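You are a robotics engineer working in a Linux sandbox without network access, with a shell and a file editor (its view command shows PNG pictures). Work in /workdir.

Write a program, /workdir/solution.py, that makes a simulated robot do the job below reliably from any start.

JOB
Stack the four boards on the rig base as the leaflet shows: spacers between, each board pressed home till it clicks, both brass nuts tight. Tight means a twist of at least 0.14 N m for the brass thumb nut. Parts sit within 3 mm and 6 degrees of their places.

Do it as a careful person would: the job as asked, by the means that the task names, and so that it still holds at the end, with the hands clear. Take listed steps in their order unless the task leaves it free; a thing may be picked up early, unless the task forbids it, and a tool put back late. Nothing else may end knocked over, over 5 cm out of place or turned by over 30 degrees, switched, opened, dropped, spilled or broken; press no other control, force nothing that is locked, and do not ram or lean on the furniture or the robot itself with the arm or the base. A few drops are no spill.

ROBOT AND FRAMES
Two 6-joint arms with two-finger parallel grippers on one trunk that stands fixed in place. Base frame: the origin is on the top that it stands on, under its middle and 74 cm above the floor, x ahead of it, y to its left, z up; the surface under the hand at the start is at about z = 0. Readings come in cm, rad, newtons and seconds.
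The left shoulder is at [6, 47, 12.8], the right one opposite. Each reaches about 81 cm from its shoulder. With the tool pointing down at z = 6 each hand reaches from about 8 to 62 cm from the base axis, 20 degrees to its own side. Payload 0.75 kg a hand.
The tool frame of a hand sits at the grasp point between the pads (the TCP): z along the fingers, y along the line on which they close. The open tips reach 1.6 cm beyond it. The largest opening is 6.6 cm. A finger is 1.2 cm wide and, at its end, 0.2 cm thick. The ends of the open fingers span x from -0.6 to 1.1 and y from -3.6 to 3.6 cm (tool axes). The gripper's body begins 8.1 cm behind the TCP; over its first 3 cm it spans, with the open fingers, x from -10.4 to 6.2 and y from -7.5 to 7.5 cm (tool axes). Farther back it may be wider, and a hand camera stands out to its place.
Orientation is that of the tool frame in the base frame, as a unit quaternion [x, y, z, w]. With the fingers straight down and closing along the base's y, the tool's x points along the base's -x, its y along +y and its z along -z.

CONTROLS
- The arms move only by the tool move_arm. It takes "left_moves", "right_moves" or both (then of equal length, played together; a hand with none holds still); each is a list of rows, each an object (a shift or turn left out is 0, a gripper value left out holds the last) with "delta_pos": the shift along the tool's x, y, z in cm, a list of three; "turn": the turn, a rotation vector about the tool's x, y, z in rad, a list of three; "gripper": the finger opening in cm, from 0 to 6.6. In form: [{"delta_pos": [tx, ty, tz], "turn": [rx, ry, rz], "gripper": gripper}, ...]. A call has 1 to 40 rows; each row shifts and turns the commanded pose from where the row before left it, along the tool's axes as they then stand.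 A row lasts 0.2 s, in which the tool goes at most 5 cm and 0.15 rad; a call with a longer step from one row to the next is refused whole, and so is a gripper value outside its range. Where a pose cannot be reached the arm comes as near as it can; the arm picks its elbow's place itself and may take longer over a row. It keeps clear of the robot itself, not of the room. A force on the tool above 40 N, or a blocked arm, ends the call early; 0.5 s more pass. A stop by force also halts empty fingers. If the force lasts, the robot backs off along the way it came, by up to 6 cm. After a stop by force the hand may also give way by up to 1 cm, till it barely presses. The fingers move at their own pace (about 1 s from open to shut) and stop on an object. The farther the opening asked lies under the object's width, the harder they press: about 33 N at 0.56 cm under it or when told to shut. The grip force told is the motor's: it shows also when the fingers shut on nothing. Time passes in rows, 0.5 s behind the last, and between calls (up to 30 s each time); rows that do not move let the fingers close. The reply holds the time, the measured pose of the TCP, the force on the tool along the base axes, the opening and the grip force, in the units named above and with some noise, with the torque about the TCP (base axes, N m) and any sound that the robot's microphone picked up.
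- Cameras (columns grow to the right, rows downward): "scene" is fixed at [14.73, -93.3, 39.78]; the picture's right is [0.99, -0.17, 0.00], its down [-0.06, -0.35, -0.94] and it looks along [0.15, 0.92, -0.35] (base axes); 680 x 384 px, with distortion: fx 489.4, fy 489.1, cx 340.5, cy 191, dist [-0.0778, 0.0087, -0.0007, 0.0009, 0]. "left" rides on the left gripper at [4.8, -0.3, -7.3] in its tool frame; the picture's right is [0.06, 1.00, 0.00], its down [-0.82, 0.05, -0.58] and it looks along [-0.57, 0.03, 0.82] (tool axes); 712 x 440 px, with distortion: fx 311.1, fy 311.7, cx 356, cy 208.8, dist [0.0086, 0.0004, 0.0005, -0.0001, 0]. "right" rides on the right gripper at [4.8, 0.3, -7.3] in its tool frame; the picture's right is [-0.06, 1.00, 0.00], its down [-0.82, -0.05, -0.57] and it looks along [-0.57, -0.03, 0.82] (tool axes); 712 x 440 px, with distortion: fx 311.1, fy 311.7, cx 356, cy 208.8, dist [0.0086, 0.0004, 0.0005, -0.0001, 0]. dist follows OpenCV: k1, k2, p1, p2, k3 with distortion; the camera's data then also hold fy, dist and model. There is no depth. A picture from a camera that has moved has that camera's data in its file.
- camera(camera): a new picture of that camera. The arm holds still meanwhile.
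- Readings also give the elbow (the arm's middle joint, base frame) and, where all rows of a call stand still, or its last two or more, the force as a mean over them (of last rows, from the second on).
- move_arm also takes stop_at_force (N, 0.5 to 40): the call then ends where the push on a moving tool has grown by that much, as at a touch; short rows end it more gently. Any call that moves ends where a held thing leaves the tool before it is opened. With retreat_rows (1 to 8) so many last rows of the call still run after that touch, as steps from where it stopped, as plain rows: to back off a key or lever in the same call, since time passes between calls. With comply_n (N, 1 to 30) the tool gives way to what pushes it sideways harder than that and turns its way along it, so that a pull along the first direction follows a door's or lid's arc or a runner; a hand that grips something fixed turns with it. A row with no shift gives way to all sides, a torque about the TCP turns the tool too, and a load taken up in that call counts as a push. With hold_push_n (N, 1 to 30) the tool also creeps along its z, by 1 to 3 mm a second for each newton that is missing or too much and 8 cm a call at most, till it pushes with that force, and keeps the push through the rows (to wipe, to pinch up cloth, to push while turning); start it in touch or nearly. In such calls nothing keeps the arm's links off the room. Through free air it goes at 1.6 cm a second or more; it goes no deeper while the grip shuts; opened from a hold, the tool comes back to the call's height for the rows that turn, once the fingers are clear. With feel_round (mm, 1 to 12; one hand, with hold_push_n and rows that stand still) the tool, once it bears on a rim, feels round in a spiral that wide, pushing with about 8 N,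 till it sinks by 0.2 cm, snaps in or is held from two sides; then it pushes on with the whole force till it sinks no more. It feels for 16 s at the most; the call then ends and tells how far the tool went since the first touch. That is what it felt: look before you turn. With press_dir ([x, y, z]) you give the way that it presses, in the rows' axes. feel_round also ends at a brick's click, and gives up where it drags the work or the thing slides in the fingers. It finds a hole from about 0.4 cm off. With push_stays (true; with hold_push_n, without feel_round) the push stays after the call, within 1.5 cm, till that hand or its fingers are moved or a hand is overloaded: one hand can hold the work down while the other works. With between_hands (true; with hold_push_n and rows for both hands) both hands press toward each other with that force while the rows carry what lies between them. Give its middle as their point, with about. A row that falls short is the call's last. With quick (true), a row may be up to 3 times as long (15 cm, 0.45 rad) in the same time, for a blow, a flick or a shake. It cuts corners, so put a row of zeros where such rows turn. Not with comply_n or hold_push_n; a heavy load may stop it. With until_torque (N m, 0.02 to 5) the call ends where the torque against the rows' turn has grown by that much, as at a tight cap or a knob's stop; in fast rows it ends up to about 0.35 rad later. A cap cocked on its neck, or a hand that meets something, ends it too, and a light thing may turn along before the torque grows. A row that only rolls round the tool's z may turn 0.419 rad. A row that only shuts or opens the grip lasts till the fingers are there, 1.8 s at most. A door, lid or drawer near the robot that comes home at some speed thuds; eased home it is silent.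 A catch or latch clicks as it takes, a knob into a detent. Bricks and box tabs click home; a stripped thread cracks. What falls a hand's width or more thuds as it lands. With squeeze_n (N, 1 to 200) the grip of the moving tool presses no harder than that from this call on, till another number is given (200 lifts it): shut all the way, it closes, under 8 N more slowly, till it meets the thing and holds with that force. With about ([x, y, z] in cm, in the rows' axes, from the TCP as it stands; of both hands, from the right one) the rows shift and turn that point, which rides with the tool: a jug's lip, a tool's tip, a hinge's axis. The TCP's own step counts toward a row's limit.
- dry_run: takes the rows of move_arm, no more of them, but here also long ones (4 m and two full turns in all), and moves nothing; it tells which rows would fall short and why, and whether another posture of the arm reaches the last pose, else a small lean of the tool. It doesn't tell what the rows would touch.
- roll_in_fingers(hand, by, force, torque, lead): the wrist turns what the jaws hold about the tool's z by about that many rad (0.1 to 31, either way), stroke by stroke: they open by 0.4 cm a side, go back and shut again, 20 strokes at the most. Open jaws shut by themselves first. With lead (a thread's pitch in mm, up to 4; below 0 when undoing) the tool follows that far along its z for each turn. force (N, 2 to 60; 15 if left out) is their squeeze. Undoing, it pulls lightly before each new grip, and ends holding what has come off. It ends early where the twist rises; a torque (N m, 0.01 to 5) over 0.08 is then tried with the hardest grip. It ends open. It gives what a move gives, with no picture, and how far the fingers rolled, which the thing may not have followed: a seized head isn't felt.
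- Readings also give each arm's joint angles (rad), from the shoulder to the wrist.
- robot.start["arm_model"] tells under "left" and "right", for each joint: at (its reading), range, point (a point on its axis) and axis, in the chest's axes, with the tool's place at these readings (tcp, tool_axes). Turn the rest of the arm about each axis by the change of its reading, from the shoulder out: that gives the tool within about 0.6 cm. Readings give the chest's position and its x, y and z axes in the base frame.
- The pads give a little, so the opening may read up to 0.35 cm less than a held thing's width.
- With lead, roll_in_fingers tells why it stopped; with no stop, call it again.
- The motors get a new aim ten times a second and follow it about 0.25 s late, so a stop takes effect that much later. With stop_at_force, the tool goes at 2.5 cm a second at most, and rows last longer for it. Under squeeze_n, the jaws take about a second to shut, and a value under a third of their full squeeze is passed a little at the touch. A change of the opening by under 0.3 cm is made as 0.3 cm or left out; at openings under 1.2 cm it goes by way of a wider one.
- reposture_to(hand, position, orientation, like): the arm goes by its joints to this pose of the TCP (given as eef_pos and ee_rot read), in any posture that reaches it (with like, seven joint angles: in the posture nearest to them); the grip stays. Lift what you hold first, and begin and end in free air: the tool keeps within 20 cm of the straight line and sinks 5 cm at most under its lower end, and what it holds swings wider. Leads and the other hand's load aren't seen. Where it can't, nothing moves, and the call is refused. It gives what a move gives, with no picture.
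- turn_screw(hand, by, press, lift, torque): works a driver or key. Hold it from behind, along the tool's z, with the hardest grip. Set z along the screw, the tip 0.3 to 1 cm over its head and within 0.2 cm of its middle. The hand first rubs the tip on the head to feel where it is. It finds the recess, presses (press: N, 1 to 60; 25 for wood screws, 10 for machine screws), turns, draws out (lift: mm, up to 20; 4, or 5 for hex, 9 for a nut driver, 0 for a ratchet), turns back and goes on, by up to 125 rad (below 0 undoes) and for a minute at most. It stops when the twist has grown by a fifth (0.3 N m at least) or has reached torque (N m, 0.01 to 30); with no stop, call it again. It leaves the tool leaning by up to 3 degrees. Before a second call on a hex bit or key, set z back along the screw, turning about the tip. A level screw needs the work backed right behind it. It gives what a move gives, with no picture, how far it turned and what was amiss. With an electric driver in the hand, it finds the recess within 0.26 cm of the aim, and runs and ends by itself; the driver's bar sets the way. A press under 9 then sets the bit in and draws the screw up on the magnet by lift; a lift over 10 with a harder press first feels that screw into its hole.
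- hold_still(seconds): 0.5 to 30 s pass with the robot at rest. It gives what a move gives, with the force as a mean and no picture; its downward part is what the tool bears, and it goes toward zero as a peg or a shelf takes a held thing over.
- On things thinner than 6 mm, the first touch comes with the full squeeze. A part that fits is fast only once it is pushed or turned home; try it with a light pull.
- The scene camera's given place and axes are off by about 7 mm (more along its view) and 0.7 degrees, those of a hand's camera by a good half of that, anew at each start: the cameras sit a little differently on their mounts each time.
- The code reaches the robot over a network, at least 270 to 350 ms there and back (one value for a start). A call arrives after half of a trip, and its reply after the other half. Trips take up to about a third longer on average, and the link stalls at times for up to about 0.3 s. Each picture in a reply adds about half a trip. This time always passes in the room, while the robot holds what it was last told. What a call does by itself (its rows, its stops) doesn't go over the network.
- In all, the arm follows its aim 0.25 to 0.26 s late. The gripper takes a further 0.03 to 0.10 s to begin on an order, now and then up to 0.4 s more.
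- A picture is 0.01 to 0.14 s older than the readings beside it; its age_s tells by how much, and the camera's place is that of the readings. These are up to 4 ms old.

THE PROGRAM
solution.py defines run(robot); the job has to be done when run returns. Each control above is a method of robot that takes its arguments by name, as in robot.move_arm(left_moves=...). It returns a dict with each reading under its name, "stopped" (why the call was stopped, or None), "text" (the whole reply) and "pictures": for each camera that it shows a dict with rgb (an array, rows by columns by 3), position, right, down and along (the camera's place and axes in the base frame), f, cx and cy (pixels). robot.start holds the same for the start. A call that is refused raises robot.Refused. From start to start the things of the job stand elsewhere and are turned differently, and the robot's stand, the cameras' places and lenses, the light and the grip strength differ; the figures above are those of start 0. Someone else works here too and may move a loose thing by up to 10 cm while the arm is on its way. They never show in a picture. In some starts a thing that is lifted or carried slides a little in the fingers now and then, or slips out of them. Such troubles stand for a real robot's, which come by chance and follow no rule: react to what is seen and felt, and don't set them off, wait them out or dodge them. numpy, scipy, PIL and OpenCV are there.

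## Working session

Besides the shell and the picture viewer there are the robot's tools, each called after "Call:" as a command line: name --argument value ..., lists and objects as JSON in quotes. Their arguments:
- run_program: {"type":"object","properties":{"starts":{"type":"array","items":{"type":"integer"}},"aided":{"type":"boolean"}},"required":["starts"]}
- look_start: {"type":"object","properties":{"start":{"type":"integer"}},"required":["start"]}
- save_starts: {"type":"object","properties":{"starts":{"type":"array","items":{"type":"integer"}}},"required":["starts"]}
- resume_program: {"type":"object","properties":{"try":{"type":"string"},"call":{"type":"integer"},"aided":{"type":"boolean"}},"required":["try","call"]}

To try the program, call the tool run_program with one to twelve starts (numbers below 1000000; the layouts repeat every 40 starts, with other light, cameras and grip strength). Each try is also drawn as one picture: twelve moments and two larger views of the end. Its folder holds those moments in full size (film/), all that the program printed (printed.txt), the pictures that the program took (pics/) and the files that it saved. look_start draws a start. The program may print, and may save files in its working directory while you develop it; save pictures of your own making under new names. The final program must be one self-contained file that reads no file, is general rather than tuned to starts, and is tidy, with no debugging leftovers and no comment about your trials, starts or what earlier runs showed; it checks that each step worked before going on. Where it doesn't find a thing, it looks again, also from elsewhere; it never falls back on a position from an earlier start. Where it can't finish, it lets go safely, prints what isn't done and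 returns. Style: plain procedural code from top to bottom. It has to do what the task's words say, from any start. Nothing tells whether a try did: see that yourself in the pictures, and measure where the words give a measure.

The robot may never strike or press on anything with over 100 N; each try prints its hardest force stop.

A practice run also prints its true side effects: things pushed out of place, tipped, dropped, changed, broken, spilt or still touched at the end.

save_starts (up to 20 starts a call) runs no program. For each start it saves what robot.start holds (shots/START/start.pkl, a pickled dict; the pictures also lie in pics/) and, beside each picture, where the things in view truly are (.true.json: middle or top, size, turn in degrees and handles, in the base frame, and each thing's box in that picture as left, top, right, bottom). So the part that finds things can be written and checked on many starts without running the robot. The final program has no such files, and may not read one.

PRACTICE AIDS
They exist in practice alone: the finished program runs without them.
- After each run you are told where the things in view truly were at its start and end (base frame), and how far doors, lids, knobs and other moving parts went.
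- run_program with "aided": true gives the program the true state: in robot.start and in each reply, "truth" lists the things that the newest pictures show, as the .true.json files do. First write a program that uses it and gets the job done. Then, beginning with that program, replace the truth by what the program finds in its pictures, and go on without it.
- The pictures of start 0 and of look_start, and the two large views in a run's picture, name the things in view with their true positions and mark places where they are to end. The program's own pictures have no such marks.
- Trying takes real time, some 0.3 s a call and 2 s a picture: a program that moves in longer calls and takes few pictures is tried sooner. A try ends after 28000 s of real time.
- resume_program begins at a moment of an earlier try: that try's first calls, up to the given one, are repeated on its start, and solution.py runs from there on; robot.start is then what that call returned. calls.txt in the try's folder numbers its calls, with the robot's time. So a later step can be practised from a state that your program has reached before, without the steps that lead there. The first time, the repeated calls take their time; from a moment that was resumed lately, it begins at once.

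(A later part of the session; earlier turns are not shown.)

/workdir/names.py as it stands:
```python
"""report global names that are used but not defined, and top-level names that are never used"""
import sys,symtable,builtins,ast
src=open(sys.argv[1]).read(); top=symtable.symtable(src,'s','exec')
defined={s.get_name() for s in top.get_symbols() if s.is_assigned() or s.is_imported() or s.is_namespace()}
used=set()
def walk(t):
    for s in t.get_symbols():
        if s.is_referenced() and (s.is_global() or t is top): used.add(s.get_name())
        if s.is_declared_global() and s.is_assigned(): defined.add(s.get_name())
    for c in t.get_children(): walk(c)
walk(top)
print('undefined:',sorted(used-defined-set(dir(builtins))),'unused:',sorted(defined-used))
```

Call:
run_program --starts '[2521,2562,2603,2644,2685,2726,2767,2808,2849,2890,2931,2972]' --aided false

```text
start 2521: the program ran to its end; ended at 949 s after 503 calls; force stops 0; side effects: none; picture: runs/041_start2521/film.png
truly, at the start (base frame, cm): nylon spacer middle [23.7, -26.5, 0.8], turned -57.0 degrees; nylon spacer middle [26.8, -22.6, 0.8], turned -101.0 degrees; nylon spacer middle [15.4, -19.8, 0.8], turned -123.0 degrees; nylon spacer middle [18.7, -34.0, 0.8], turned -76.0 degrees; nylon spacer middle [27.3, -6.3, 0.8], turned -83.0 degrees; nylon spacer middle [24.7, -38.8, 0.8], turned 152.0 degrees; nylon spacer middle [24.2, -1.7, 0.8], turned 99.0 degrees; nylon spacer middle [20.4, -37.7, 0.8], turned -97.0 degrees; green rig board middle [43.1, -37.2, 1.1], turned 48.0 degrees; red rig board middle [34.6, -5.3, 1.1], turned -70.0 degrees; blue rig board middle [32.6, -38.4, 1.1], turned -88.0 degrees; white rig board middle [44.2, -2.5, 1.1], turned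 -99.0 degrees; brass thumb nut middle [26.3, -17.9, 0.9], turned -106.0 degrees; brass thumb nut middle [20.8, -19.6, 0.9], turned -84.0 degrees; cage lid middle [28.0, 29.0, 11.5], turned -90.0 degrees; card stand middle [27.0, 44.0, 2.2], turned -90.0 degrees
truly, at the end (base frame, cm): nylon spacer middle [34.9, -26.1, 7.7], turned -103.0 degrees; nylon spacer middle [34.9, -26.2, 2.6], turned -142.0 degrees; nylon spacer middle [34.9, -26.2, 4.3], turned 34.0 degrees; nylon spacer middle [34.9, -26.1, 6.0], turned -138.0 degrees; green rig board middle [35.5, -22.0, 3.5], turned -90.0 degrees; red rig board middle [35.5, -22.0, 5.2], turned -90.0 degrees; blue rig board middle [35.5, -22.0, 6.9], turned -90.0 degrees; white rig board middle [35.5, -22.0, 8.6], turned -90.0 degrees; brass thumb nut middle [34.9, -26.2, 9.5], turned -131.0 degrees; brass thumb nut middle [34.9, -17.8, 9.5], turned -146.0 degrees; cage lid middle [28.0, 29.0, 11.5], turned -90.0 degrees; rig base middle [35.5, -22.0, 4.8], turned -90.0 degrees; thumb nut middle [28.0, 21.8, 11.4], turned -90.0 degrees; card cage middle [28.0, 29.0, 5.8], turned -90.0 degrees; leaflet middle [64.0, 29.0, 13.3], turned -90.0 degrees; leaflet middle [62.2, -29.5, 13.3], turned -89.0 degrees
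The nut on the right rod is tightened with a twist of 0.26 N m.
The nut on the left rod is tightened with a twist of 0.29 N m.
The four boards are stacked and clicked home, and both nuts are tight.

start 2562: the program ran to its end; ended at 994 s after 511 calls; force stops 0; side effects: none; picture: runs/041_start2562/film.png
truly, at the start (base frame, cm): nylon spacer middle [24.0, -14.7, 0.8], turned -81.0 degrees; nylon spacer middle [28.7, -31.6, 0.8], turned -103.0 degrees; nylon spacer middle [25.3, -11.4, 0.8], turned -74.0 degrees; nylon spacer middle [20.9, -33.0, 0.8], turned -113.0 degrees; nylon spacer middle [37.9, -10.3, 0.8], turned -63.0 degrees; nylon spacer middle [16.4, -27.5, 0.8], turned -91.0 degrees; nylon spacer middle [18.1, -11.4, 0.8], turned -66.0 degrees; nylon spacer middle [17.5, -42.5, 0.8], turned 17.0 degrees; green rig board middle [46.6, -40.4, 1.1], turned -90.0 degrees; red rig board middle [33.5, -2.7, 1.1], turned -94.0 degrees; blue rig board middle [37.1, -37.3, 1.1], turned -59.0 degrees; white rig board middle [45.0, -6.4, 1.1], turned 110.0 degrees; brass thumb nut middle [20.9, -19.1, 0.9], turned 61.0 degrees; brass thumb nut middle [22.5, -24.2, 0.9], turned -100.0 degrees; thumb nut middle [28.0, 36.2, 11.4], turned -90.0 degrees; cage lid middle [28.0, 29.0, 11.5], turned -90.0 degrees
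truly, at the end (base frame, cm): nylon spacer middle [34.9, -26.1, 4.3], turned -137.0 degrees; nylon spacer middle [34.9, -26.1, 6.0], turned -157.0 degrees; nylon spacer middle [34.9, -26.1, 2.6], turned 25.0 degrees; nylon spacer middle [34.9, -26.1, 7.7], turned -135.0 degrees; green rig board middle [35.5, -21.9, 3.5], turned -90.0 degrees; red rig board middle [35.5, -21.9, 5.2], turned -91.0 degrees; blue rig board middle [35.5, -21.9, 6.9], turned -91.0 degrees; white rig board middle [35.5, -21.9, 8.6], turned -91.0 degrees; brass thumb nut middle [34.9, -26.1, 9.5], turned -1.0 degrees; brass thumb nut middle [35.0, -17.7, 9.5], turned -155.0 degrees; thumb nut middle [28.0, 36.2, 11.4], turned -90.0 degrees; cage lid middle [28.0, 29.0, 11.5], turned -90.0 degrees; rig base middle [35.5, -21.9, 4.8], turned -90.0 degrees; card stand middle [27.0, 44.0, 2.2], turned -90.0 degrees; thumb nut middle [28.0, 21.8, 11.4], turned -90.0 degrees; card cage middle [28.0, 29.0, 5.8], turned -90.0 degrees
The nut on the right rod is tightened with a twist of 0.48 N m.
The nut on the left rod is tightened with a twist of 0.40 N m.
The four boards are stacked and clicked home, and both nuts are tight.

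start 2603: the program ran to its end; ended at 1061 s after 540 calls; force stops 0; side effects: none; picture: runs/041_start2603/film.png
truly, at the start (base frame, cm): nylon spacer middle [17.7, -17.0, 0.8], turned 66.0 degrees; nylon spacer middle [24.1, -33.1, 0.8], turned -101.0 degrees; nylon spacer middle [13.3, -14.7, 0.8], turned -16.0 degrees; nylon spacer middle [17.4, -22.7, 0.8], turned -34.0 degrees; nylon spacer middle [14.2, -7.7, 0.8], turned -103.0 degrees; nylon spacer middle [10.6, -29.7, 0.8], turned -118.0 degrees; nylon spacer middle [22.9, 3.1, 0.8], turned 173.0 degrees; nylon spacer middle [31.2, -32.7, 0.8], turned -124.0 degrees; green rig board middle [37.4, -40.4, 1.1], turned -80.0 degrees; red rig board middle [28.9, -5.1, 1.1], turned -86.0 degrees; blue rig board middle [27.1, -40.8, 1.1], turned -90.0 degrees; white rig board middle [38.8, -6.7, 1.1], turned -91.0 degrees; brass thumb nut middle [21.8, -17.7, 0.9], turned -65.0 degrees; brass thumb nut middle [21.8, -24.0, 0.9], turned -88.0 degrees; thumb nut middle [23.0, 36.2, 11.4], turned -90.0 degrees; processor card middle [23.0, 33.2, 6.6], turned -90.0 degrees
truly, at the end (base frame, cm): nylon spacer middle [30.0, -26.2, 6.0], turned -99.0 degrees; nylon spacer middle [29.9, -26.2, 7.7], turned -179.0 degrees; nylon spacer middle [29.9, -26.2, 4.3], turned 100.0 degrees; green rig board middle [30.6, -22.0, 3.5], turned -90.0 degrees; red rig board middle [30.6, -22.0, 5.2], turned -90.0 degrees; blue rig board middle [30.6, -22.0, 6.9], turned -90.0 degrees; white rig board middle [30.6, -22.0, 8.6], turned -90.0 degrees; brass thumb nut middle [30.0, -17.8, 9.5], turned -71.0 degrees; brass thumb nut middle [30.0, -26.2, 9.5], turned -104.0 degrees; thumb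 nut middle [23.0, 36.2, 11.4], turned -90.0 degrees; processor card middle [23.0, 33.2, 6.6], turned -90.0 degrees; cage lid middle [23.0, 29.0, 11.5], turned -90.0 degrees; card stand middle [22.0, 44.0, 2.2], turned -90.0 degrees; new card middle [23.0, 30.4, 6.6], turned -90.0 degrees; rig base middle [30.6, -22.0, 4.8], turned -90.0 degrees; leaflet middle [59.0, 29.0, 13.3], turned -90.0 degrees
The nut on the right rod is tightened with a twist of 0.30 N m.
The nut on the left rod is tightened with a twist of 0.29 N m.
The four boards are stacked and clicked home, and both nuts are tight.

start 2644: the program ran to its end; ended at 923 s after 498 calls; force stops 0; side effects: none; picture: runs/041_start2644/film.png
truly, at the start (base frame, cm): nylon spacer middle [21.6, -20.3, 0.8], turned -58.0 degrees; nylon spacer middle [29.7, -41.2, 0.8], turned -119.0 degrees; nylon spacer middle [27.5, -19.4, 0.8], turned -74.0 degrees; nylon spacer middle [26.5, -36.5, 0.8], turned -71.0 degrees; nylon spacer middle [24.2, -12.3, 0.8], turned -93.0 degrees; nylon spacer middle [37.9, -50.5, 0.8], turned -113.0 degrees; nylon spacer middle [38.0, 0.5, 0.8], turned 108.0 degrees; nylon spacer middle [29.1, -48.1, 0.8], turned 179.0 degrees; green rig board middle [45.9, -43.7, 1.1], turned -97.0 degrees; red rig board middle [35.0, -10.4, 1.1], turned -106.0 degrees; blue rig board middle [36.0, -41.8, 1.1], turned -86.0 degrees; white rig board middle [46.5, -13.7, 1.1], turned -95.0 degrees; brass thumb nut middle [27.4, -25.2, 0.9], turned -106.0 degrees; brass thumb nut middle [22.6, -25.3, 0.9], turned -78.0 degrees; thumb nut middle [28.0, 16.8, 11.4], turned -90.0 degrees; red tray middle [28.3, 6.4, 1.3], turned -90.0 degrees
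truly, at the end (base frame, cm): nylon spacer middle [34.9, -31.2, 2.6], turned -148.0 degrees; nylon spacer middle [34.9, -22.8, 4.3], turned -69.0 degrees; nylon spacer middle [34.9, -31.2, 6.0], turned -94.0 degrees; nylon spacer middle [34.9, -31.1, 7.7], turned -133.0 degrees; nylon spacer middle [35.0, -22.7, 6.0], turned 45.0 degrees; nylon spacer middle [34.9, -31.1, 4.3], turned 179.0 degrees; green rig board middle [35.5, -27.0, 3.5], turned -90.0 degrees; red rig board middle [35.5, -27.0, 5.2], turned -90.0 degrees; blue rig board middle [35.5, -27.0, 6.9], turned -90.0 degrees; white rig board middle [35.5, -27.0, 8.6], turned -90.0 degrees; brass thumb nut middle [34.9, -31.2, 9.5], turned -104.0 degrees; brass thumb nut middle [34.9, -22.8, 9.5], turned -149.0 degrees; cage lid middle [28.0, 24.0, 11.5], turned -90.0 degrees; card stand middle [27.0, 39.0, 2.2], turned -90.0 degrees; program card middle [28.0, 22.6, 6.6], turned -90.0 degrees; card cage middle [28.0, 24.0, 5.8], turned -90.0 degrees
The nut on the right rod is tightened with a twist of 0.38 N m.
The nut on the left rod is tightened with a twist of 0.34 N m.
The four boards are stacked and clicked home, and both nuts are tight.

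start 2685: the program ran to its end; ended at 910 s after 484 calls; force stops 0; side effects: none; picture: runs/041_start2685/film.png
truly, at the start (base frame, cm): nylon spacer middle [29.7, -7.2, 0.8], turned 53.0 degrees; nylon spacer middle [26.9, -26.0, 0.8], turned -77.0 degrees; nylon spacer middle [26.4, -14.4, 0.8], turned -75.0 degrees; nylon spacer middle [25.2, -29.7, 0.8], turned -113.0 degrees; nylon spacer middle [14.3, -11.2, 0.8], turned -60.0 degrees; nylon spacer middle [21.8, -34.6, 0.8], turned -113.0 degrees; nylon spacer middle [23.7, -3.8, 0.8], turned -109.0 degrees; nylon spacer middle [18.1, -41.4, 0.8], turned -92.0 degrees; green rig board middle [43.1, -36.0, 1.1], turned -103.0 degrees; red rig board middle [35.7, -4.2, 1.1], turned -95.0 degrees; blue rig board middle [33.5, -38.3, 1.1], turned -73.0 degrees; white rig board middle [43.6, -1.6, 1.1], turned -91.0 degrees; brass thumb nut middle [26.7, -18.7, 0.9], turned -97.0 degrees; brass thumb nut middle [21.1, -22.4, 0.9], turned -41.0 degrees; red tray middle [28.3, 11.4, 1.3], turned -90.0 degrees; thumb nut middle [28.0, 21.8, 11.4], turned -90.0 degrees
truly, at the end (base frame, cm): nylon spacer middle [34.9, -26.1, 2.6], turned 1.0 degrees; nylon spacer middle [34.9, -26.2, 6.0], turned -91.0 degrees; nylon spacer middle [34.9, -26.1, 4.3], turned -77.0 degrees; nylon spacer middle [34.9, -26.1, 7.7], turned -178.0 degrees; green rig board middle [35.5, -22.0, 3.5], turned -90.0 degrees; red rig board middle [35.5, -22.0, 5.2], turned -90.0 degrees; blue rig board middle [35.5, -22.0, 6.9], turned -91.0 degrees; white rig board middle [35.5, -22.0, 8.6], turned -91.0 degrees; brass thumb nut middle [34.9, -26.2, 9.5], turned -90.0 degrees; brass thumb nut middle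 [34.9, -17.8, 9.5], turned -85.0 degrees; cage lid middle [28.0, 29.0, 11.5], turned -90.0 degrees; card cage middle [28.0, 29.0, 5.8], turned -90.0 degrees; rig base middle [35.5, -22.0, 4.8], turned -90.0 degrees; red tray middle [28.3, 11.4, 1.3], turned -90.0 degrees; black cartridge middle [27.0, -67.6, 0.9], turned -84.0 degrees; leaflet middle [64.0, 29.0, 13.3], turned -90.0 degrees
The nut on the right rod is tightened with a twist of 0.44 N m.
The nut on the left rod is tightened with a twist of 0.39 N m.
The four boards are stacked and clicked home, and both nuts are tight.

start 2726: the program ran to its end; ended at 1022 s after 559 calls; force stops 0; side effects: none; picture: runs/041_start2726/film.png
truly, at the start (base frame, cm): nylon spacer middle [18.7, -18.7, 0.8], turned -65.0 degrees; nylon spacer middle [22.2, -30.9, 0.8], turned -102.0 degrees; nylon spacer middle [25.5, -8.4, 0.8], turned -99.0 degrees; nylon spacer middle [19.3, -29.9, 0.8], turned -108.0 degrees; nylon spacer middle [18.5, -11.5, 0.8], turned -23.0 degrees; nylon spacer middle [25.8, -30.4, 0.8], turned -114.0 degrees; nylon spacer middle [35.6, -11.3, 0.8], turned -96.0 degrees; nylon spacer middle [37.5, -46.3, 0.8], turned -71.0 degrees; green rig board middle [44.9, -40.7, 1.1], turned -82.0 degrees; red rig board middle [33.1, -2.1, 1.1], turned -99.0 degrees; blue rig board middle [34.2, -38.3, 1.1], turned -108.0 degrees; white rig board middle [46.3, -11.4, 1.1], turned -84.0 degrees; brass thumb nut middle [25.3, -19.4, 0.9], turned 161.0 degrees; brass thumb nut middle [24.5, -25.6, 0.9], turned -95.0 degrees; thumb nut middle [28.0, 36.2, 11.4], turned -90.0 degrees; cage lid middle [28.0, 29.0, 11.5], turned -90.0 degrees
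truly, at the end (base frame, cm): nylon spacer middle [34.9, -26.3, 4.3], turned -164.0 degrees; green rig board middle [35.6, -22.1, 3.5], turned -91.0 degrees; red rig board middle [35.6, -22.1, 5.2], turned -91.0 degrees; blue rig board middle [35.6, -22.1, 6.9], turned -91.0 degrees; white rig board middle [35.6, -22.1, 8.6], turned -91.0 degrees; brass thumb nut middle [35.1, -17.9, 9.5], turned 150.0 degrees; brass thumb nut middle [34.9, -26.3, 9.5], turned -136.0 degrees; thumb nut middle [28.0, 36.2, 11.4], turned -90.0 degrees; cage lid middle [28.0, 29.0, 11.5], turned -90.0 degrees; card stand middle [27.0, 44.0, 2.2], turned -90.0 degrees; rig base middle [35.6, -22.1, 4.8], turned -91.0 degrees; card cage middle [28.0, 29.0, 5.8], turned -90.0 degrees; thumb nut middle [28.0, 21.8, 11.4], turned -90.0 degrees; leaflet middle [64.0, 29.0, 13.3], turned -90.0 degrees; black cartridge middle [27.0, -67.6, 0.9], turned -84.0 degrees; leaflet middle [62.9, -24.7, 13.3], turned -94.0 degrees
The nut on the right rod left the fingers.
The nut on the right rod is tightened with a twist of 0.28 N m.
The nut on the left rod is tightened with a twist of 0.33 N m.
The four boards are stacked and clicked home, and both nuts are tight.

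start 2767: the program ran to its end; ended at 967 s after 496 calls; force stops 0; side effects: none; picture: runs/041_start2767/film.png
truly, at the start (base frame, cm): nylon spacer middle [13.7, -16.7, 0.8], turned -113.0 degrees; nylon spacer middle [16.9, -27.0, 0.8], turned -83.0 degrees; nylon spacer middle [13.6, -12.3, 0.8], turned -85.0 degrees; nylon spacer middle [13.3, -23.1, 0.8], turned -114.0 degrees; nylon spacer middle [18.4, -1.1, 0.8], turned -70.0 degrees; nylon spacer middle [21.6, -28.9, 0.8], turned -111.0 degrees; nylon spacer middle [16.5, -8.4, 0.8], turned -81.0 degrees; nylon spacer middle [11.3, -34.7, 0.8], turned -82.0 degrees; green rig board middle [36.8, -32.2, 1.1], turned -88.0 degrees; red rig board middle [28.6, -1.7, 1.1], turned -100.0 degrees; blue rig board middle [28.5, -32.0, 1.1], turned -87.0 degrees; white rig board middle [36.7, 3.9, 1.1], turned -88.0 degrees; brass thumb nut middle [19.4, -12.9, 0.9], turned -66.0 degrees; brass thumb nut middle [18.0, -21.5, 0.9], turned -89.0 degrees; thumb nut middle [23.0, 41.2, 11.4], turned -90.0 degrees; cage lid middle [23.0, 34.0, 11.5], turned -90.0 degrees
truly, at the end (base frame, cm): nylon spacer middle [29.9, -21.2, 6.0], turned -178.0 degrees; nylon spacer middle [29.9, -21.1, 7.7], turned -164.0 degrees; nylon spacer middle [29.8, -21.1, 2.6], turned 172.0 degrees; nylon spacer middle [29.9, -21.1, 4.3], turned -155.0 degrees; green rig board middle [30.5, -16.9, 3.5], turned -90.0 degrees; red rig board middle [30.5, -16.9, 5.2], turned -90.0 degrees; blue rig board middle [30.5, -16.9, 6.9], turned -90.0 degrees; white rig board middle [30.5, -16.9, 8.6], turned -90.0 degrees; brass thumb nut middle [29.9, -12.7, 9.5], turned -105.0 degrees; brass thumb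 nut middle [29.9, -21.1, 9.5], turned -137.0 degrees; thumb nut middle [23.0, 41.2, 11.4], turned -90.0 degrees; cage lid middle [23.0, 34.0, 11.5], turned -90.0 degrees; processor card middle [23.0, 38.2, 6.6], turned -90.0 degrees; new card middle [23.0, 35.4, 6.6], turned -90.0 degrees; leaflet middle [59.0, 34.0, 13.3], turned -90.0 degrees; program card middle [23.0, 32.6, 6.6], turned -90.0 degrees
The nut on the right rod is tightened with a twist of 0.38 N m.
The nut on the left rod is tightened with a twist of 0.36 N m.
The four boards are stacked and clicked home, and both nuts are tight.

start 2808: the program ran to its end; ended at 918 s after 487 calls; force stops 0; side effects: none; picture: runs/041_start2808/film.png
truly, at the start (base frame, cm): nylon spacer middle [29.0, -42.3, 0.8], turned -101.0 degrees; nylon spacer middle [13.5, -37.9, 0.8], turned -127.0 degrees; nylon spacer middle [26.8, -7.1, 0.8], turned -128.0 degrees; green rig board middle [45.8, -34.1, 1.1], turned -89.0 degrees; red rig board middle [32.6, -11.0, 1.1], turned -97.0 degrees; blue rig board middle [35.7, -42.1, 1.1], turned -90.0 degrees; white rig board middle [46.8, -16.0, 1.1], turned -85.0 degrees; brass thumb nut middle [26.0, -26.6, 0.9], turned -74.0 degrees; brass thumb nut middle [21.4, -28.2, 0.9], turned 152.0 degrees; thumb nut middle [28.0, 31.2, 11.4], turned -90.0 degrees; card stand middle [27.0, 39.0, 2.2], turned -90.0 degrees; processor card middle [28.0, 28.2, 6.6], turned -90.0 degrees; cage lid middle [28.0, 24.0, 11.5], turned -90.0 degrees; new card middle [28.0, 25.4, 6.6], turned -90.0 degrees; rig base middle [35.5, -27.0, 4.8], turned -90.0 degrees; program card middle [28.0, 22.6, 6.6], turned -90.0 degrees
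truly, at the end (base frame, cm): green rig board middle [35.5, -27.0, 3.5], turned -90.0 degrees; red rig board middle [35.5, -27.0, 5.2], turned -90.0 degrees; blue rig board middle [35.5, -27.0, 6.9], turned -91.0 degrees; white rig board middle [35.5, -27.0, 8.6], turned -91.0 degrees; brass thumb nut middle [34.9, -22.8, 9.5], turned -92.0 degrees; brass thumb nut middle [34.8, -31.2, 9.5], turned 88.0 degrees; thumb nut middle [28.0, 31.2, 11.4], turned -90.0 degrees; card stand middle [27.0, 39.0, 2.2], turned -90.0 degrees; processor card middle [28.0, 28.2, 6.6], turned -90.0 degrees; rig base middle [35.5, -27.0, 4.8], turned -90.0 degrees; cage lid middle [28.0, 24.0, 11.5], turned -90.0 degrees; new card middle [28.0, 25.4, 6.6], turned -90.0 degrees; program card middle [28.0, 22.6, 6.6], turned -90.0 degrees; card cage middle [28.0, 24.0, 5.8], turned -90.0 degrees; thumb nut middle [28.0, 16.8, 11.4], turned -90.0 degrees; leaflet middle [64.0, 24.0, 13.3], turned -90.0 degrees
The nut on the right rod is tightened with a twist of 0.39 N m.
The nut on the left rod is tightened with a twist of 0.37 N m.
The four boards are stacked and clicked home, and both nuts are tight.

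start 2849: the program ran to its end; ended at 961 s after 502 calls; force stops 0; side effects: none; picture: runs/041_start2849/film.png
truly, at the start (base frame, cm): nylon spacer middle [27.9, -20.1, 0.8], turned -77.0 degrees; nylon spacer middle [19.9, -22.1, 0.8], turned -84.0 degrees; nylon spacer middle [22.5, -14.8, 0.8], turned -62.0 degrees; nylon spacer middle [21.3, -25.4, 0.8], turned -61.0 degrees; nylon spacer middle [25.5, -13.8, 0.8], turned -72.0 degrees; nylon spacer middle [35.6, -31.6, 0.8], turned -108.0 degrees; nylon spacer middle [17.0, -5.6, 0.8], turned -81.0 degrees; nylon spacer middle [28.0, -35.4, 0.8], turned -102.0 degrees; green rig board middle [46.3, -36.7, 1.1], turned -83.0 degrees; red rig board middle [32.8, -3.2, 1.1], turned -81.0 degrees; blue rig board middle [35.2, -41.0, 1.1], turned -67.0 degrees; white rig board middle [44.0, -5.0, 1.1], turned 159.0 degrees; brass thumb nut middle [23.7, -20.9, 0.9], turned 123.0 degrees; brass thumb nut middle [25.8, -26.2, 0.9], turned -85.0 degrees; red tray middle [28.3, 11.4, 1.3], turned -90.0 degrees; thumb nut middle [28.0, 21.8, 11.4], turned -90.0 degrees
truly, at the end (base frame, cm): nylon spacer middle [34.8, -17.8, 6.0], turned -82.0 degrees; nylon spacer middle [34.8, -17.8, 7.7], turned -142.0 degrees; nylon spacer middle [34.9, -17.8, 4.3], turned -132.0 degrees; nylon spacer middle [34.8, -26.2, 6.0], turned -119.0 degrees; nylon spacer middle [34.8, -26.2, 4.3], turned -89.0 degrees; nylon spacer middle [34.8, -17.8, 2.6], turned 156.0 degrees; nylon spacer middle [34.9, -26.2, 7.7], turned -153.0 degrees; green rig board middle [35.5, -22.0, 3.5], turned -90.0 degrees; red rig board middle [35.5, -22.0, 5.2], turned -90.0 degrees; blue rig board middle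 [35.5, -22.0, 6.9], turned -90.0 degrees; white rig board middle [35.5, -22.0, 8.6], turned -90.0 degrees; brass thumb nut middle [34.9, -17.8, 9.5], turned 90.0 degrees; brass thumb nut middle [34.9, -26.2, 9.5], turned -122.0 degrees; cage lid middle [28.0, 29.0, 11.5], turned -90.0 degrees; program card middle [28.0, 27.6, 6.6], turned -90.0 degrees; thumb nut middle [28.0, 21.8, 11.4], turned -90.0 degrees
The nut on the right rod is tightened with a twist of 0.32 N m.
The nut on the left rod is tightened with a twist of 0.45 N m.
The four boards are stacked and clicked home, and both nuts are tight.

start 2890: the program ran to its end; ended at 983 s after 511 calls; force stops 0; side effects: none; picture: runs/041_start2890/film.png
truly, at the start (base frame, cm): nylon spacer middle [21.6, -19.0, 0.8], turned -91.0 degrees; nylon spacer middle [26.1, -26.7, 0.8], turned -92.0 degrees; nylon spacer middle [22.2, -9.8, 0.8], turned -75.0 degrees; nylon spacer middle [27.5, -32.8, 0.8], turned -108.0 degrees; nylon spacer middle [13.7, -14.3, 0.8], turned -80.0 degrees; nylon spacer middle [30.2, -45.1, 0.8], turned -111.0 degrees; nylon spacer middle [15.7, -3.6, 0.8], turned -55.0 degrees; nylon spacer middle [24.3, -39.0, 0.8], turned -99.0 degrees; green rig board middle [44.5, -37.5, 1.1], turned -93.0 degrees; red rig board middle [32.1, -5.6, 1.1], turned -94.0 degrees; blue rig board middle [36.2, -37.5, 1.1], turned -78.0 degrees; white rig board middle [42.6, -4.9, 1.1], turned -104.0 degrees; brass thumb nut middle [21.6, -26.5, 0.9], turned -112.0 degrees; brass thumb nut middle [25.2, -21.7, 0.9], turned -76.0 degrees; thumb nut middle [28.0, 36.2, 11.4], turned -90.0 degrees; cage lid middle [28.0, 29.0, 11.5], turned -90.0 degrees
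truly, at the end (base frame, cm): nylon spacer middle [34.9, -26.2, 4.3], turned -135.0 degrees; nylon spacer middle [34.9, -26.1, 7.7], turned -157.0 degrees; nylon spacer middle [34.9, -26.1, 2.6], turned -115.0 degrees; nylon spacer middle [34.9, -26.1, 6.0], turned -124.0 degrees; green rig board middle [35.5, -21.9, 3.5], turned -90.0 degrees; red rig board middle [35.5, -21.9, 5.2], turned -90.0 degrees; blue rig board middle [35.5, -21.9, 6.9], turned -90.0 degrees; white rig board middle [35.5, -21.9, 8.6], turned -90.0 degrees; brass thumb nut middle [34.9, -26.1, 9.5], turned -166.0 degrees; brass thumb nut middle [34.9, -17.7, 9.5], turned -104.0 degrees; thumb nut middle [28.0, 36.2, 11.4], turned -90.0 degrees; cage lid middle [28.0, 29.0, 11.5], turned -90.0 degrees; rig base middle [35.5, -21.9, 4.8], turned -90.0 degrees; card stand middle [27.0, 44.0, 2.2], turned -90.0 degrees; thumb nut middle [28.0, 21.8, 11.4], turned -90.0 degrees; card cage middle [28.0, 29.0, 5.8], turned -90.0 degrees
The nut on the right rod is tightened with a twist of 0.32 N m.
The nut on the left rod left the fingers.
The nut on the left rod is tightened with a twist of 0.33 N m.
The four boards are stacked and clicked home, and both nuts are tight.

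start 2931: the program ran to its end; ended at 988 s after 508 calls; force stops 0; side effects: none; picture: runs/041_start2931/film.png
truly, at the start (base frame, cm): nylon spacer middle [28.0, -19.0, 0.8], turned -87.0 degrees; nylon spacer middle [25.6, -28.1, 0.8], turned -90.0 degrees; nylon spacer middle [17.4, -16.6, 0.8], turned -29.0 degrees; nylon spacer middle [17.8, -26.4, 0.8], turned -124.0 degrees; nylon spacer middle [30.2, -12.7, 0.8], turned -43.0 degrees; nylon spacer middle [20.9, -29.8, 0.8], turned -98.0 degrees; nylon spacer middle [25.4, -9.5, 0.8], turned -58.0 degrees; nylon spacer middle [19.5, -44.3, 0.8], turned -28.0 degrees; green rig board middle [44.6, -38.1, 1.1], turned -45.0 degrees; red rig board middle [35.8, -2.5, 1.1], turned -110.0 degrees; blue rig board middle [32.6, -42.7, 1.1], turned -73.0 degrees; white rig board middle [45.4, -8.9, 1.1], turned -100.0 degrees; brass thumb nut middle [22.7, -17.7, 0.9], turned -74.0 degrees; brass thumb nut middle [22.3, -24.7, 0.9], turned -98.0 degrees; red tray middle [28.3, 11.4, 1.3], turned -90.0 degrees; rig base middle [35.5, -22.0, 4.8], turned -90.0 degrees
truly, at the end (base frame, cm): nylon spacer middle [34.7, -26.1, 6.0], turned -90.0 degrees; nylon spacer middle [34.7, -26.1, 7.7], turned -94.0 degrees; nylon spacer middle [34.7, -26.1, 2.6], turned 1.0 degrees; nylon spacer middle [34.8, -26.1, 4.3], turned -148.0 degrees; nylon spacer middle [34.9, -17.8, 7.7], turned -124.0 degrees; green rig board middle [35.4, -21.9, 3.5], turned -91.0 degrees; red rig board middle [35.4, -21.9, 5.2], turned -91.0 degrees; blue rig board middle [35.4, -21.9, 6.9], turned -91.0 degrees; white rig board middle [35.4, -21.9, 8.6], turned -91.0 degrees; brass thumb nut middle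 [34.9, -17.7, 9.5], turned -150.0 degrees; brass thumb nut middle [34.7, -26.1, 9.5], turned -168.0 degrees; cage lid middle [28.0, 29.0, 11.5], turned -90.0 degrees; card stand middle [27.0, 44.0, 2.2], turned -90.0 degrees; card cage middle [28.0, 29.0, 5.8], turned -90.0 degrees; rig base middle [35.4, -21.9, 4.8], turned -91.0 degrees; red tray middle [28.3, 11.4, 1.3], turned -90.0 degrees
The nut on the right rod is tightened with a twist of 0.37 N m.
The nut on the left rod is tightened with a twist of 0.30 N m.
The four boards are stacked and clicked home, and both nuts are tight.

start 2972: the program ran to its end; ended at 999 s after 520 calls; force stops 0; side effects: none; picture: runs/041_start2972/film.png
truly, at the start (base frame, cm): nylon spacer middle [28.4, -12.1, 0.8], turned -102.0 degrees; nylon spacer middle [21.4, -32.7, 0.8], turned -94.0 degrees; nylon spacer middle [26.6, -18.4, 0.8], turned -94.0 degrees; nylon spacer middle [25.7, -22.2, 0.8], turned -121.0 degrees; nylon spacer middle [19.4, -14.6, 0.8], turned -107.0 degrees; nylon spacer middle [26.2, -39.4, 0.8], turned 81.0 degrees; nylon spacer middle [16.9, -2.7, 0.8], turned -62.0 degrees; nylon spacer middle [35.3, -48.5, 0.8], turned 166.0 degrees; green rig board middle [43.6, -42.4, 1.1], turned -85.0 degrees; red rig board middle [33.6, -7.6, 1.1], turned -90.0 degrees; blue rig board middle [33.6, -36.9, 1.1], turned -93.0 degrees; white rig board middle [41.5, -2.8, 1.1], turned -83.0 degrees; brass thumb nut middle [21.9, -19.2, 0.9], turned -103.0 degrees; brass thumb nut middle [21.4, -23.8, 0.9], turned -108.0 degrees; thumb nut middle [28.0, 36.2, 11.4], turned -90.0 degrees; cage lid middle [28.0, 29.0, 11.5], turned -90.0 degrees
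truly, at the end (base frame, cm): nylon spacer middle [35.0, -26.2, 2.6], turned -79.0 degrees; nylon spacer middle [35.0, -26.2, 4.3], turned -91.0 degrees; nylon spacer middle [35.0, -26.1, 6.0], turned -130.0 degrees; nylon spacer middle [35.0, -26.2, 7.7], turned -176.0 degrees; green rig board middle [35.5, -22.0, 3.5], turned -89.0 degrees; red rig board middle [35.5, -22.0, 5.2], turned -89.0 degrees; blue rig board middle [35.5, -22.0, 6.9], turned -90.0 degrees; white rig board middle [35.5, -22.0, 8.6], turned -90.0 degrees; brass thumb nut middle [34.9, -17.8, 9.5], turned -162.0 degrees; brass thumb nut middle [35.0, -26.2, 9.5], turned -177.0 degrees; thumb nut middle [28.0, 36.2, 11.4], turned -90.0 degrees; cage lid middle [28.0, 29.0, 11.5], turned -90.0 degrees; card stand middle [27.0, 44.0, 2.2], turned -90.0 degrees; rig base middle [35.5, -22.0, 4.8], turned -89.0 degrees; card cage middle [28.0, 29.0, 5.8], turned -90.0 degrees; thumb nut middle [28.0, 21.8, 11.4], turned -90.0 degrees
The nut on the right rod is tightened with a twist of 0.31 N m.
The nut on the left rod is tightened with a twist of 0.33 N m.
The four boards are stacked and clicked home, and both nuts are tight.
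```

```bash
cd /workdir && ls runs/041_start2726 runs/041_start2726/film | head -40; python3 -c "
from PIL import Image
print(Image.open('runs/041_start2726/film.png').size)
import glob
for f in sorted(glob.glob('runs/041_start2726/film/*')): print(f, Image.open(f).size) if f.endswith('png') else None
"; grep -n -i -E "thud|left the tool|leaves|slip" runs/041_start2726/calls.txt runs/041_start2890/calls.txt | head; ls tmp | head -100
```

```text
runs/041_start2726:
calls.txt
film
film.png
pics
printed.txt
solution.py

runs/041_start2726/film:
00_0s.png
01_39s.png
02_81s.png
03_123s.png
04_177s.png
05_245s.png
06_345s.png
07_478s.png
08_656s.png
09_775s.png
10_918s.png
11_1022s.png
(1280, 1000)
runs/041_start2726/film/00_0s.png (640, 400)
runs/041_start2726/film/01_39s.png (640, 400)
runs/041_start2726/film/02_81s.png (640, 400)
runs/041_start2726/film/03_123s.png (640, 400)
runs/041_start2726/film/04_177s.png (640, 400)
runs/041_start2726/film/05_245s.png (640, 400)
runs/041_start2726/film/06_345s.png (640, 400)
runs/041_start2726/film/07_478s.png (640, 400)
runs/041_start2726/film/08_656s.png (640, 400)
runs/041_start2726/film/09_775s.png (640, 400)
runs/041_start2726/film/10_918s.png (640, 400)
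runs/041_start2726/film/11_1022s.png (640, 400)
a.png
allparts.npy
b.png
bias.py
bias2.py
cache
cal0.pkl
cal1.pkl
cal5.pkl
cover.py
felt.py
final_040.py
geo.pkl
held.py
held2.py
hist
ins.py
m1.png
m2.png
missed.py
moved.py
nl.py
nutlog.py
o.png
p1.py
p_base.py
prep.py
r45.npy
r48.pkl
reach.py
recal.pkl
recal.py
sfm5.pkl
sfm5b.pkl
sfm5c.pkl
slides.py
src_bak1
src_bak2
src_bak3
src_bak4
src_before_tidy
stat.py
t1.py
t10.py
t11.py
t2.py
t20.py
t21.py
t22.py
t23.py
t24.py
t25.py
t26.py
t3.py
t30.py
t31.py
t4.py
t40.py
t41.py
t42.py
t43.py
t44.py
t45.py
t46.py
t47.py
t48.py
t49.py
t5.py
t50.py
t51.py
t52.py
t53.py
t54.py
t55.py
t56.py
t57.py
t6.py
t60.py
t61.py
t62.py
t63.py
t64.py
t65.py
t66.py
t7.py
t70.py
t71.py
t72.py
t8.py
t9.py
tidy.py
turns.py
unused.py
v1.py
v2.py
v3.py
v4.py
v5.py
v6.py
```

View /workdir/runs/041_start2726/film.png

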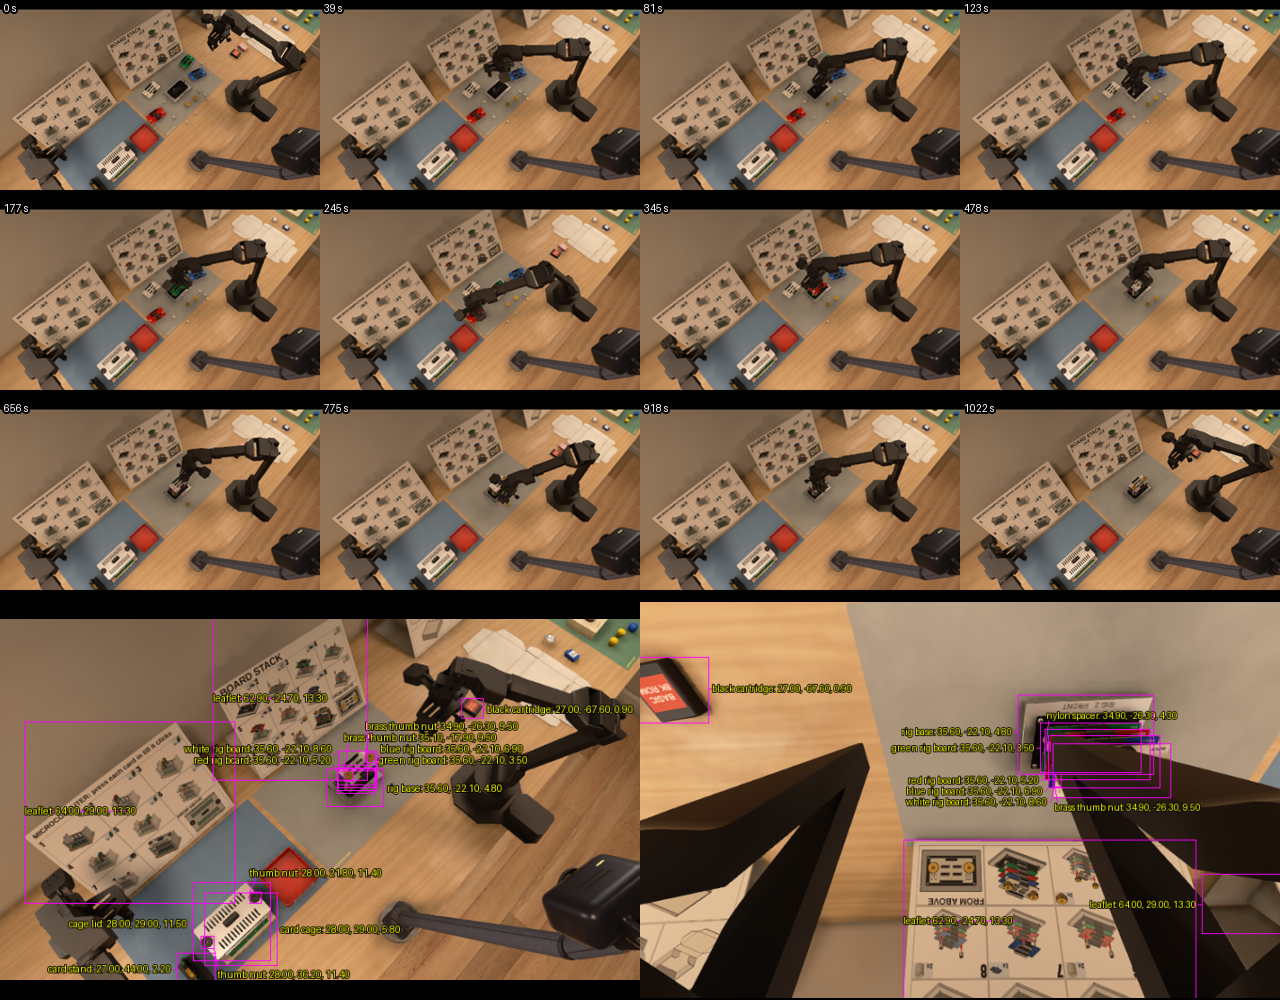

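```bash
cd /workdir && cat > tmp/endmont.py <<'EOF'
import sys, glob
from PIL import Image, ImageDraw
runs = sorted(glob.glob(f'runs/{sys.argv[1]}_start*'))
W, H = 420, 330
out = Image.new('RGB', (4 * W, 3 * H))
for k, r in enumerate(runs[:12]):
    im = Image.open(sorted(glob.glob(r + '/film/*.png'))[-1]).convert('RGB').crop((240, 70, 500, 274)).resize((W, H), Image.LANCZOS)
    ImageDraw.Draw(im).text((4, 4), r.split('start')[1], fill=(255, 255, 0))
    out.paste(im, (k % 4 * W, k // 4 * H))
out.save('tmp/endmont.png')
EOF
python3 tmp/endmont.py 041; head -5 runs/041_start2726/calls.txt | cut -c1-200; for r in 2726 2890; do echo == $r; grep -n -v -E "move_arm|camera" runs/041_start$r/calls.txt | head -5 | cut -c1-200; ls runs/041_start$r/pics | grep png | tr '\n' ' ' | tail -c 900; echo; done
```

```text
1 2.9 s move_arm
2 3.2 s camera
3 5.8 s move_arm
4 6.1 s camera
5 8.6 s move_arm
== 2726
png 088_right.png 097_right.png 100_right.png 108_right.png 113_right.png 124_right.png 136_right.png 147_right.png 149_right.png 157_right.png 167_right.png 169_right.png 183_right.png 185_right.png 189_right.png 195_right.png 205_right.png 212_right.png 221_right.png 223_right.png 232_right.png 242_right.png 244_right.png 253_right.png 255_right.png 260_right.png 265_right.png 274_right.png 282_right.png 291_right.png 293_right.png 302_right.png 311_right.png 314_right.png 322_right.png 324_right.png 334_right.png 339_right.png 348_right.png 357_right.png 359_right.png 361_right.png 363_right.png 371_right.png 381_right.png 386_right.png 398_right.png 408_right.png 419_right.png 429_right.png 441_right.png 451_right.png 475_right.png 492_right.png 499_right.png 507_right.png 512_right.png 524_right.png 535_right.png 546_right.png 555_right.png 565_right.png 576_right.png 599_right.png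 
== 2890
png 085_right.png 093_right.png 096_right.png 100_right.png 106_right.png 116_right.png 126_right.png 129_right.png 137_right.png 146_right.png 148_right.png 157_right.png 170_right.png 172_right.png 181_right.png 184_right.png 188_right.png 193_right.png 203_right.png 211_right.png 220_right.png 222_right.png 230_right.png 242_right.png 244_right.png 252_right.png 254_right.png 258_right.png 263_right.png 272_right.png 280_right.png 289_right.png 291_right.png 302_right.png 311_right.png 313_right.png 322_right.png 325_right.png 329_right.png 334_right.png 343_right.png 350_right.png 360_right.png 365_right.png 374_right.png 385_right.png 396_right.png 409_right.png 420_right.png 431_right.png 446_right.png 455_right.png 458_right.png 460_right.png 462_right.png 469_right.png 479_right.png 483_right.png 494_right.png 504_right.png 514_right.png 525_right.png 537_right.png 548_right.png 
```

View /workdir/tmp/endmont.png

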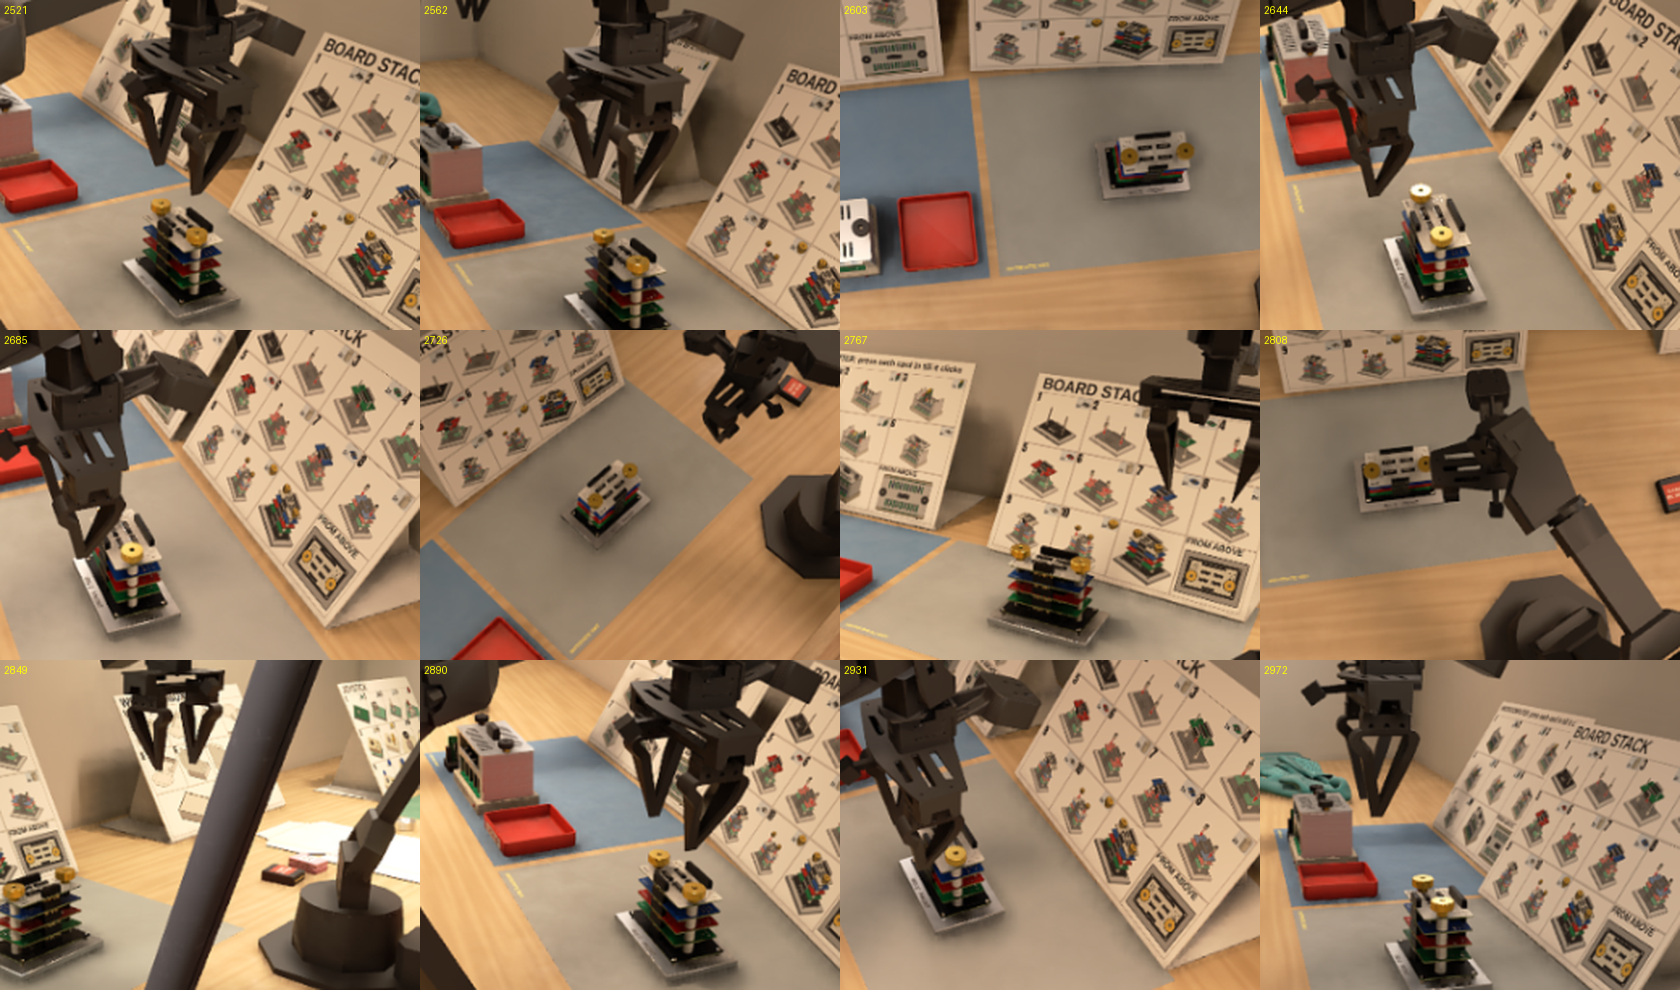

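```bash
cd /workdir && python3 - <<'EOF'
from PIL import Image, ImageDraw
sets = {'2726': [348, 357, 359, 361, 363, 371], '2890': [446, 455, 458, 460, 462, 469]}
W, H = 534, 330
out = Image.new('RGB', (3 * W, 4 * H))
k = 0
for r, ns in sets.items():
    for n in ns:
        im = Image.open(f'runs/041_start{r}/pics/{n:03d}_right.png').convert('RGB').resize((W, H), Image.LANCZOS)
        ImageDraw.Draw(im).text((4, 4), f'{r} {n}', fill=(255, 255, 0))
        out.paste(im, (k % 3 * W, k // 3 * H)); k += 1
out.save('tmp/m1.png')
EOF
cat drop.sh; cat exp/drop.tpl; cat mk.sh final.sh
```

```text
#!/bin/bash
cd /workdir; sed "s/RUN/$1/; s/CALL/$2/; s/SEED/$3/; s/DROPS/$4/" exp/drop.tpl > exp/e20.py; ./mk.sh exp/e20.py

def run(robot):
    global move
    robot = restore(robot, 'RUN', CALL)
    rng = np.random.default_rng(SEED); real = move
    def nut(): return [(t['centre'], t['tilt']) for t in robot.truth if 'brass' in t['name'] and abs(t['centre'][2] - 9.5) > .15]
    try:
        for k in range(DROPS):
            move = real; n0 = robot.n
            held = pick(robot, 'nut'); LOG(robot.n, '== PICKED after', robot.n - n0)
            def slip(robot, rows, **o):
                global move
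                move = real; j = int(rng.integers(0, max(1, len(rows) - 6))); rows[j]['gripper'] = 3.4; S['load'] = None
                real(robot, rows[:j + 3]); raise Lost()
            move = slip
            try: fly(robot, hand_for(held, 1, ROD_TOP + 1.5))
            except Lost: pass
            at = tool(); set_fingers(robot, 3.5); rise(robot, 2); seek_again(robot, at)
            LOG(robot.n, '== DROPPED from', at[:3, 3], nut(), 'known', len(known('nut')))
    except Exception: LOG('== FAIL', traceback.format_exc()[-70:].strip(), nut())
    snap(robot)
#!/bin/bash
# mk.sh exp.py : build solution.py = src + dev hooks + experiment
cd /workdir; cat src/*.py devhook.py $1 > solution.py; python3 names.py solution.py; python3 -c "import runpy;runpy.run_path('solution.py')"
mkdir -p tmp/hist; cat src/*.py > tmp/hist/$(date +%d_%H%M%S).py
#!/bin/bash
# final.sh : build solution.py from src without the development traces
cd /workdir; cat src/*.py | grep -v '^ *trace(' > solution.py; python3 names.py solution.py; python3 -c "import runpy;runpy.run_path('solution.py')"
grep -c trace solution.py; wc -l solution.py; cp solution.py tmp/hist/final_$(date +%d_%H%M%S).py
```

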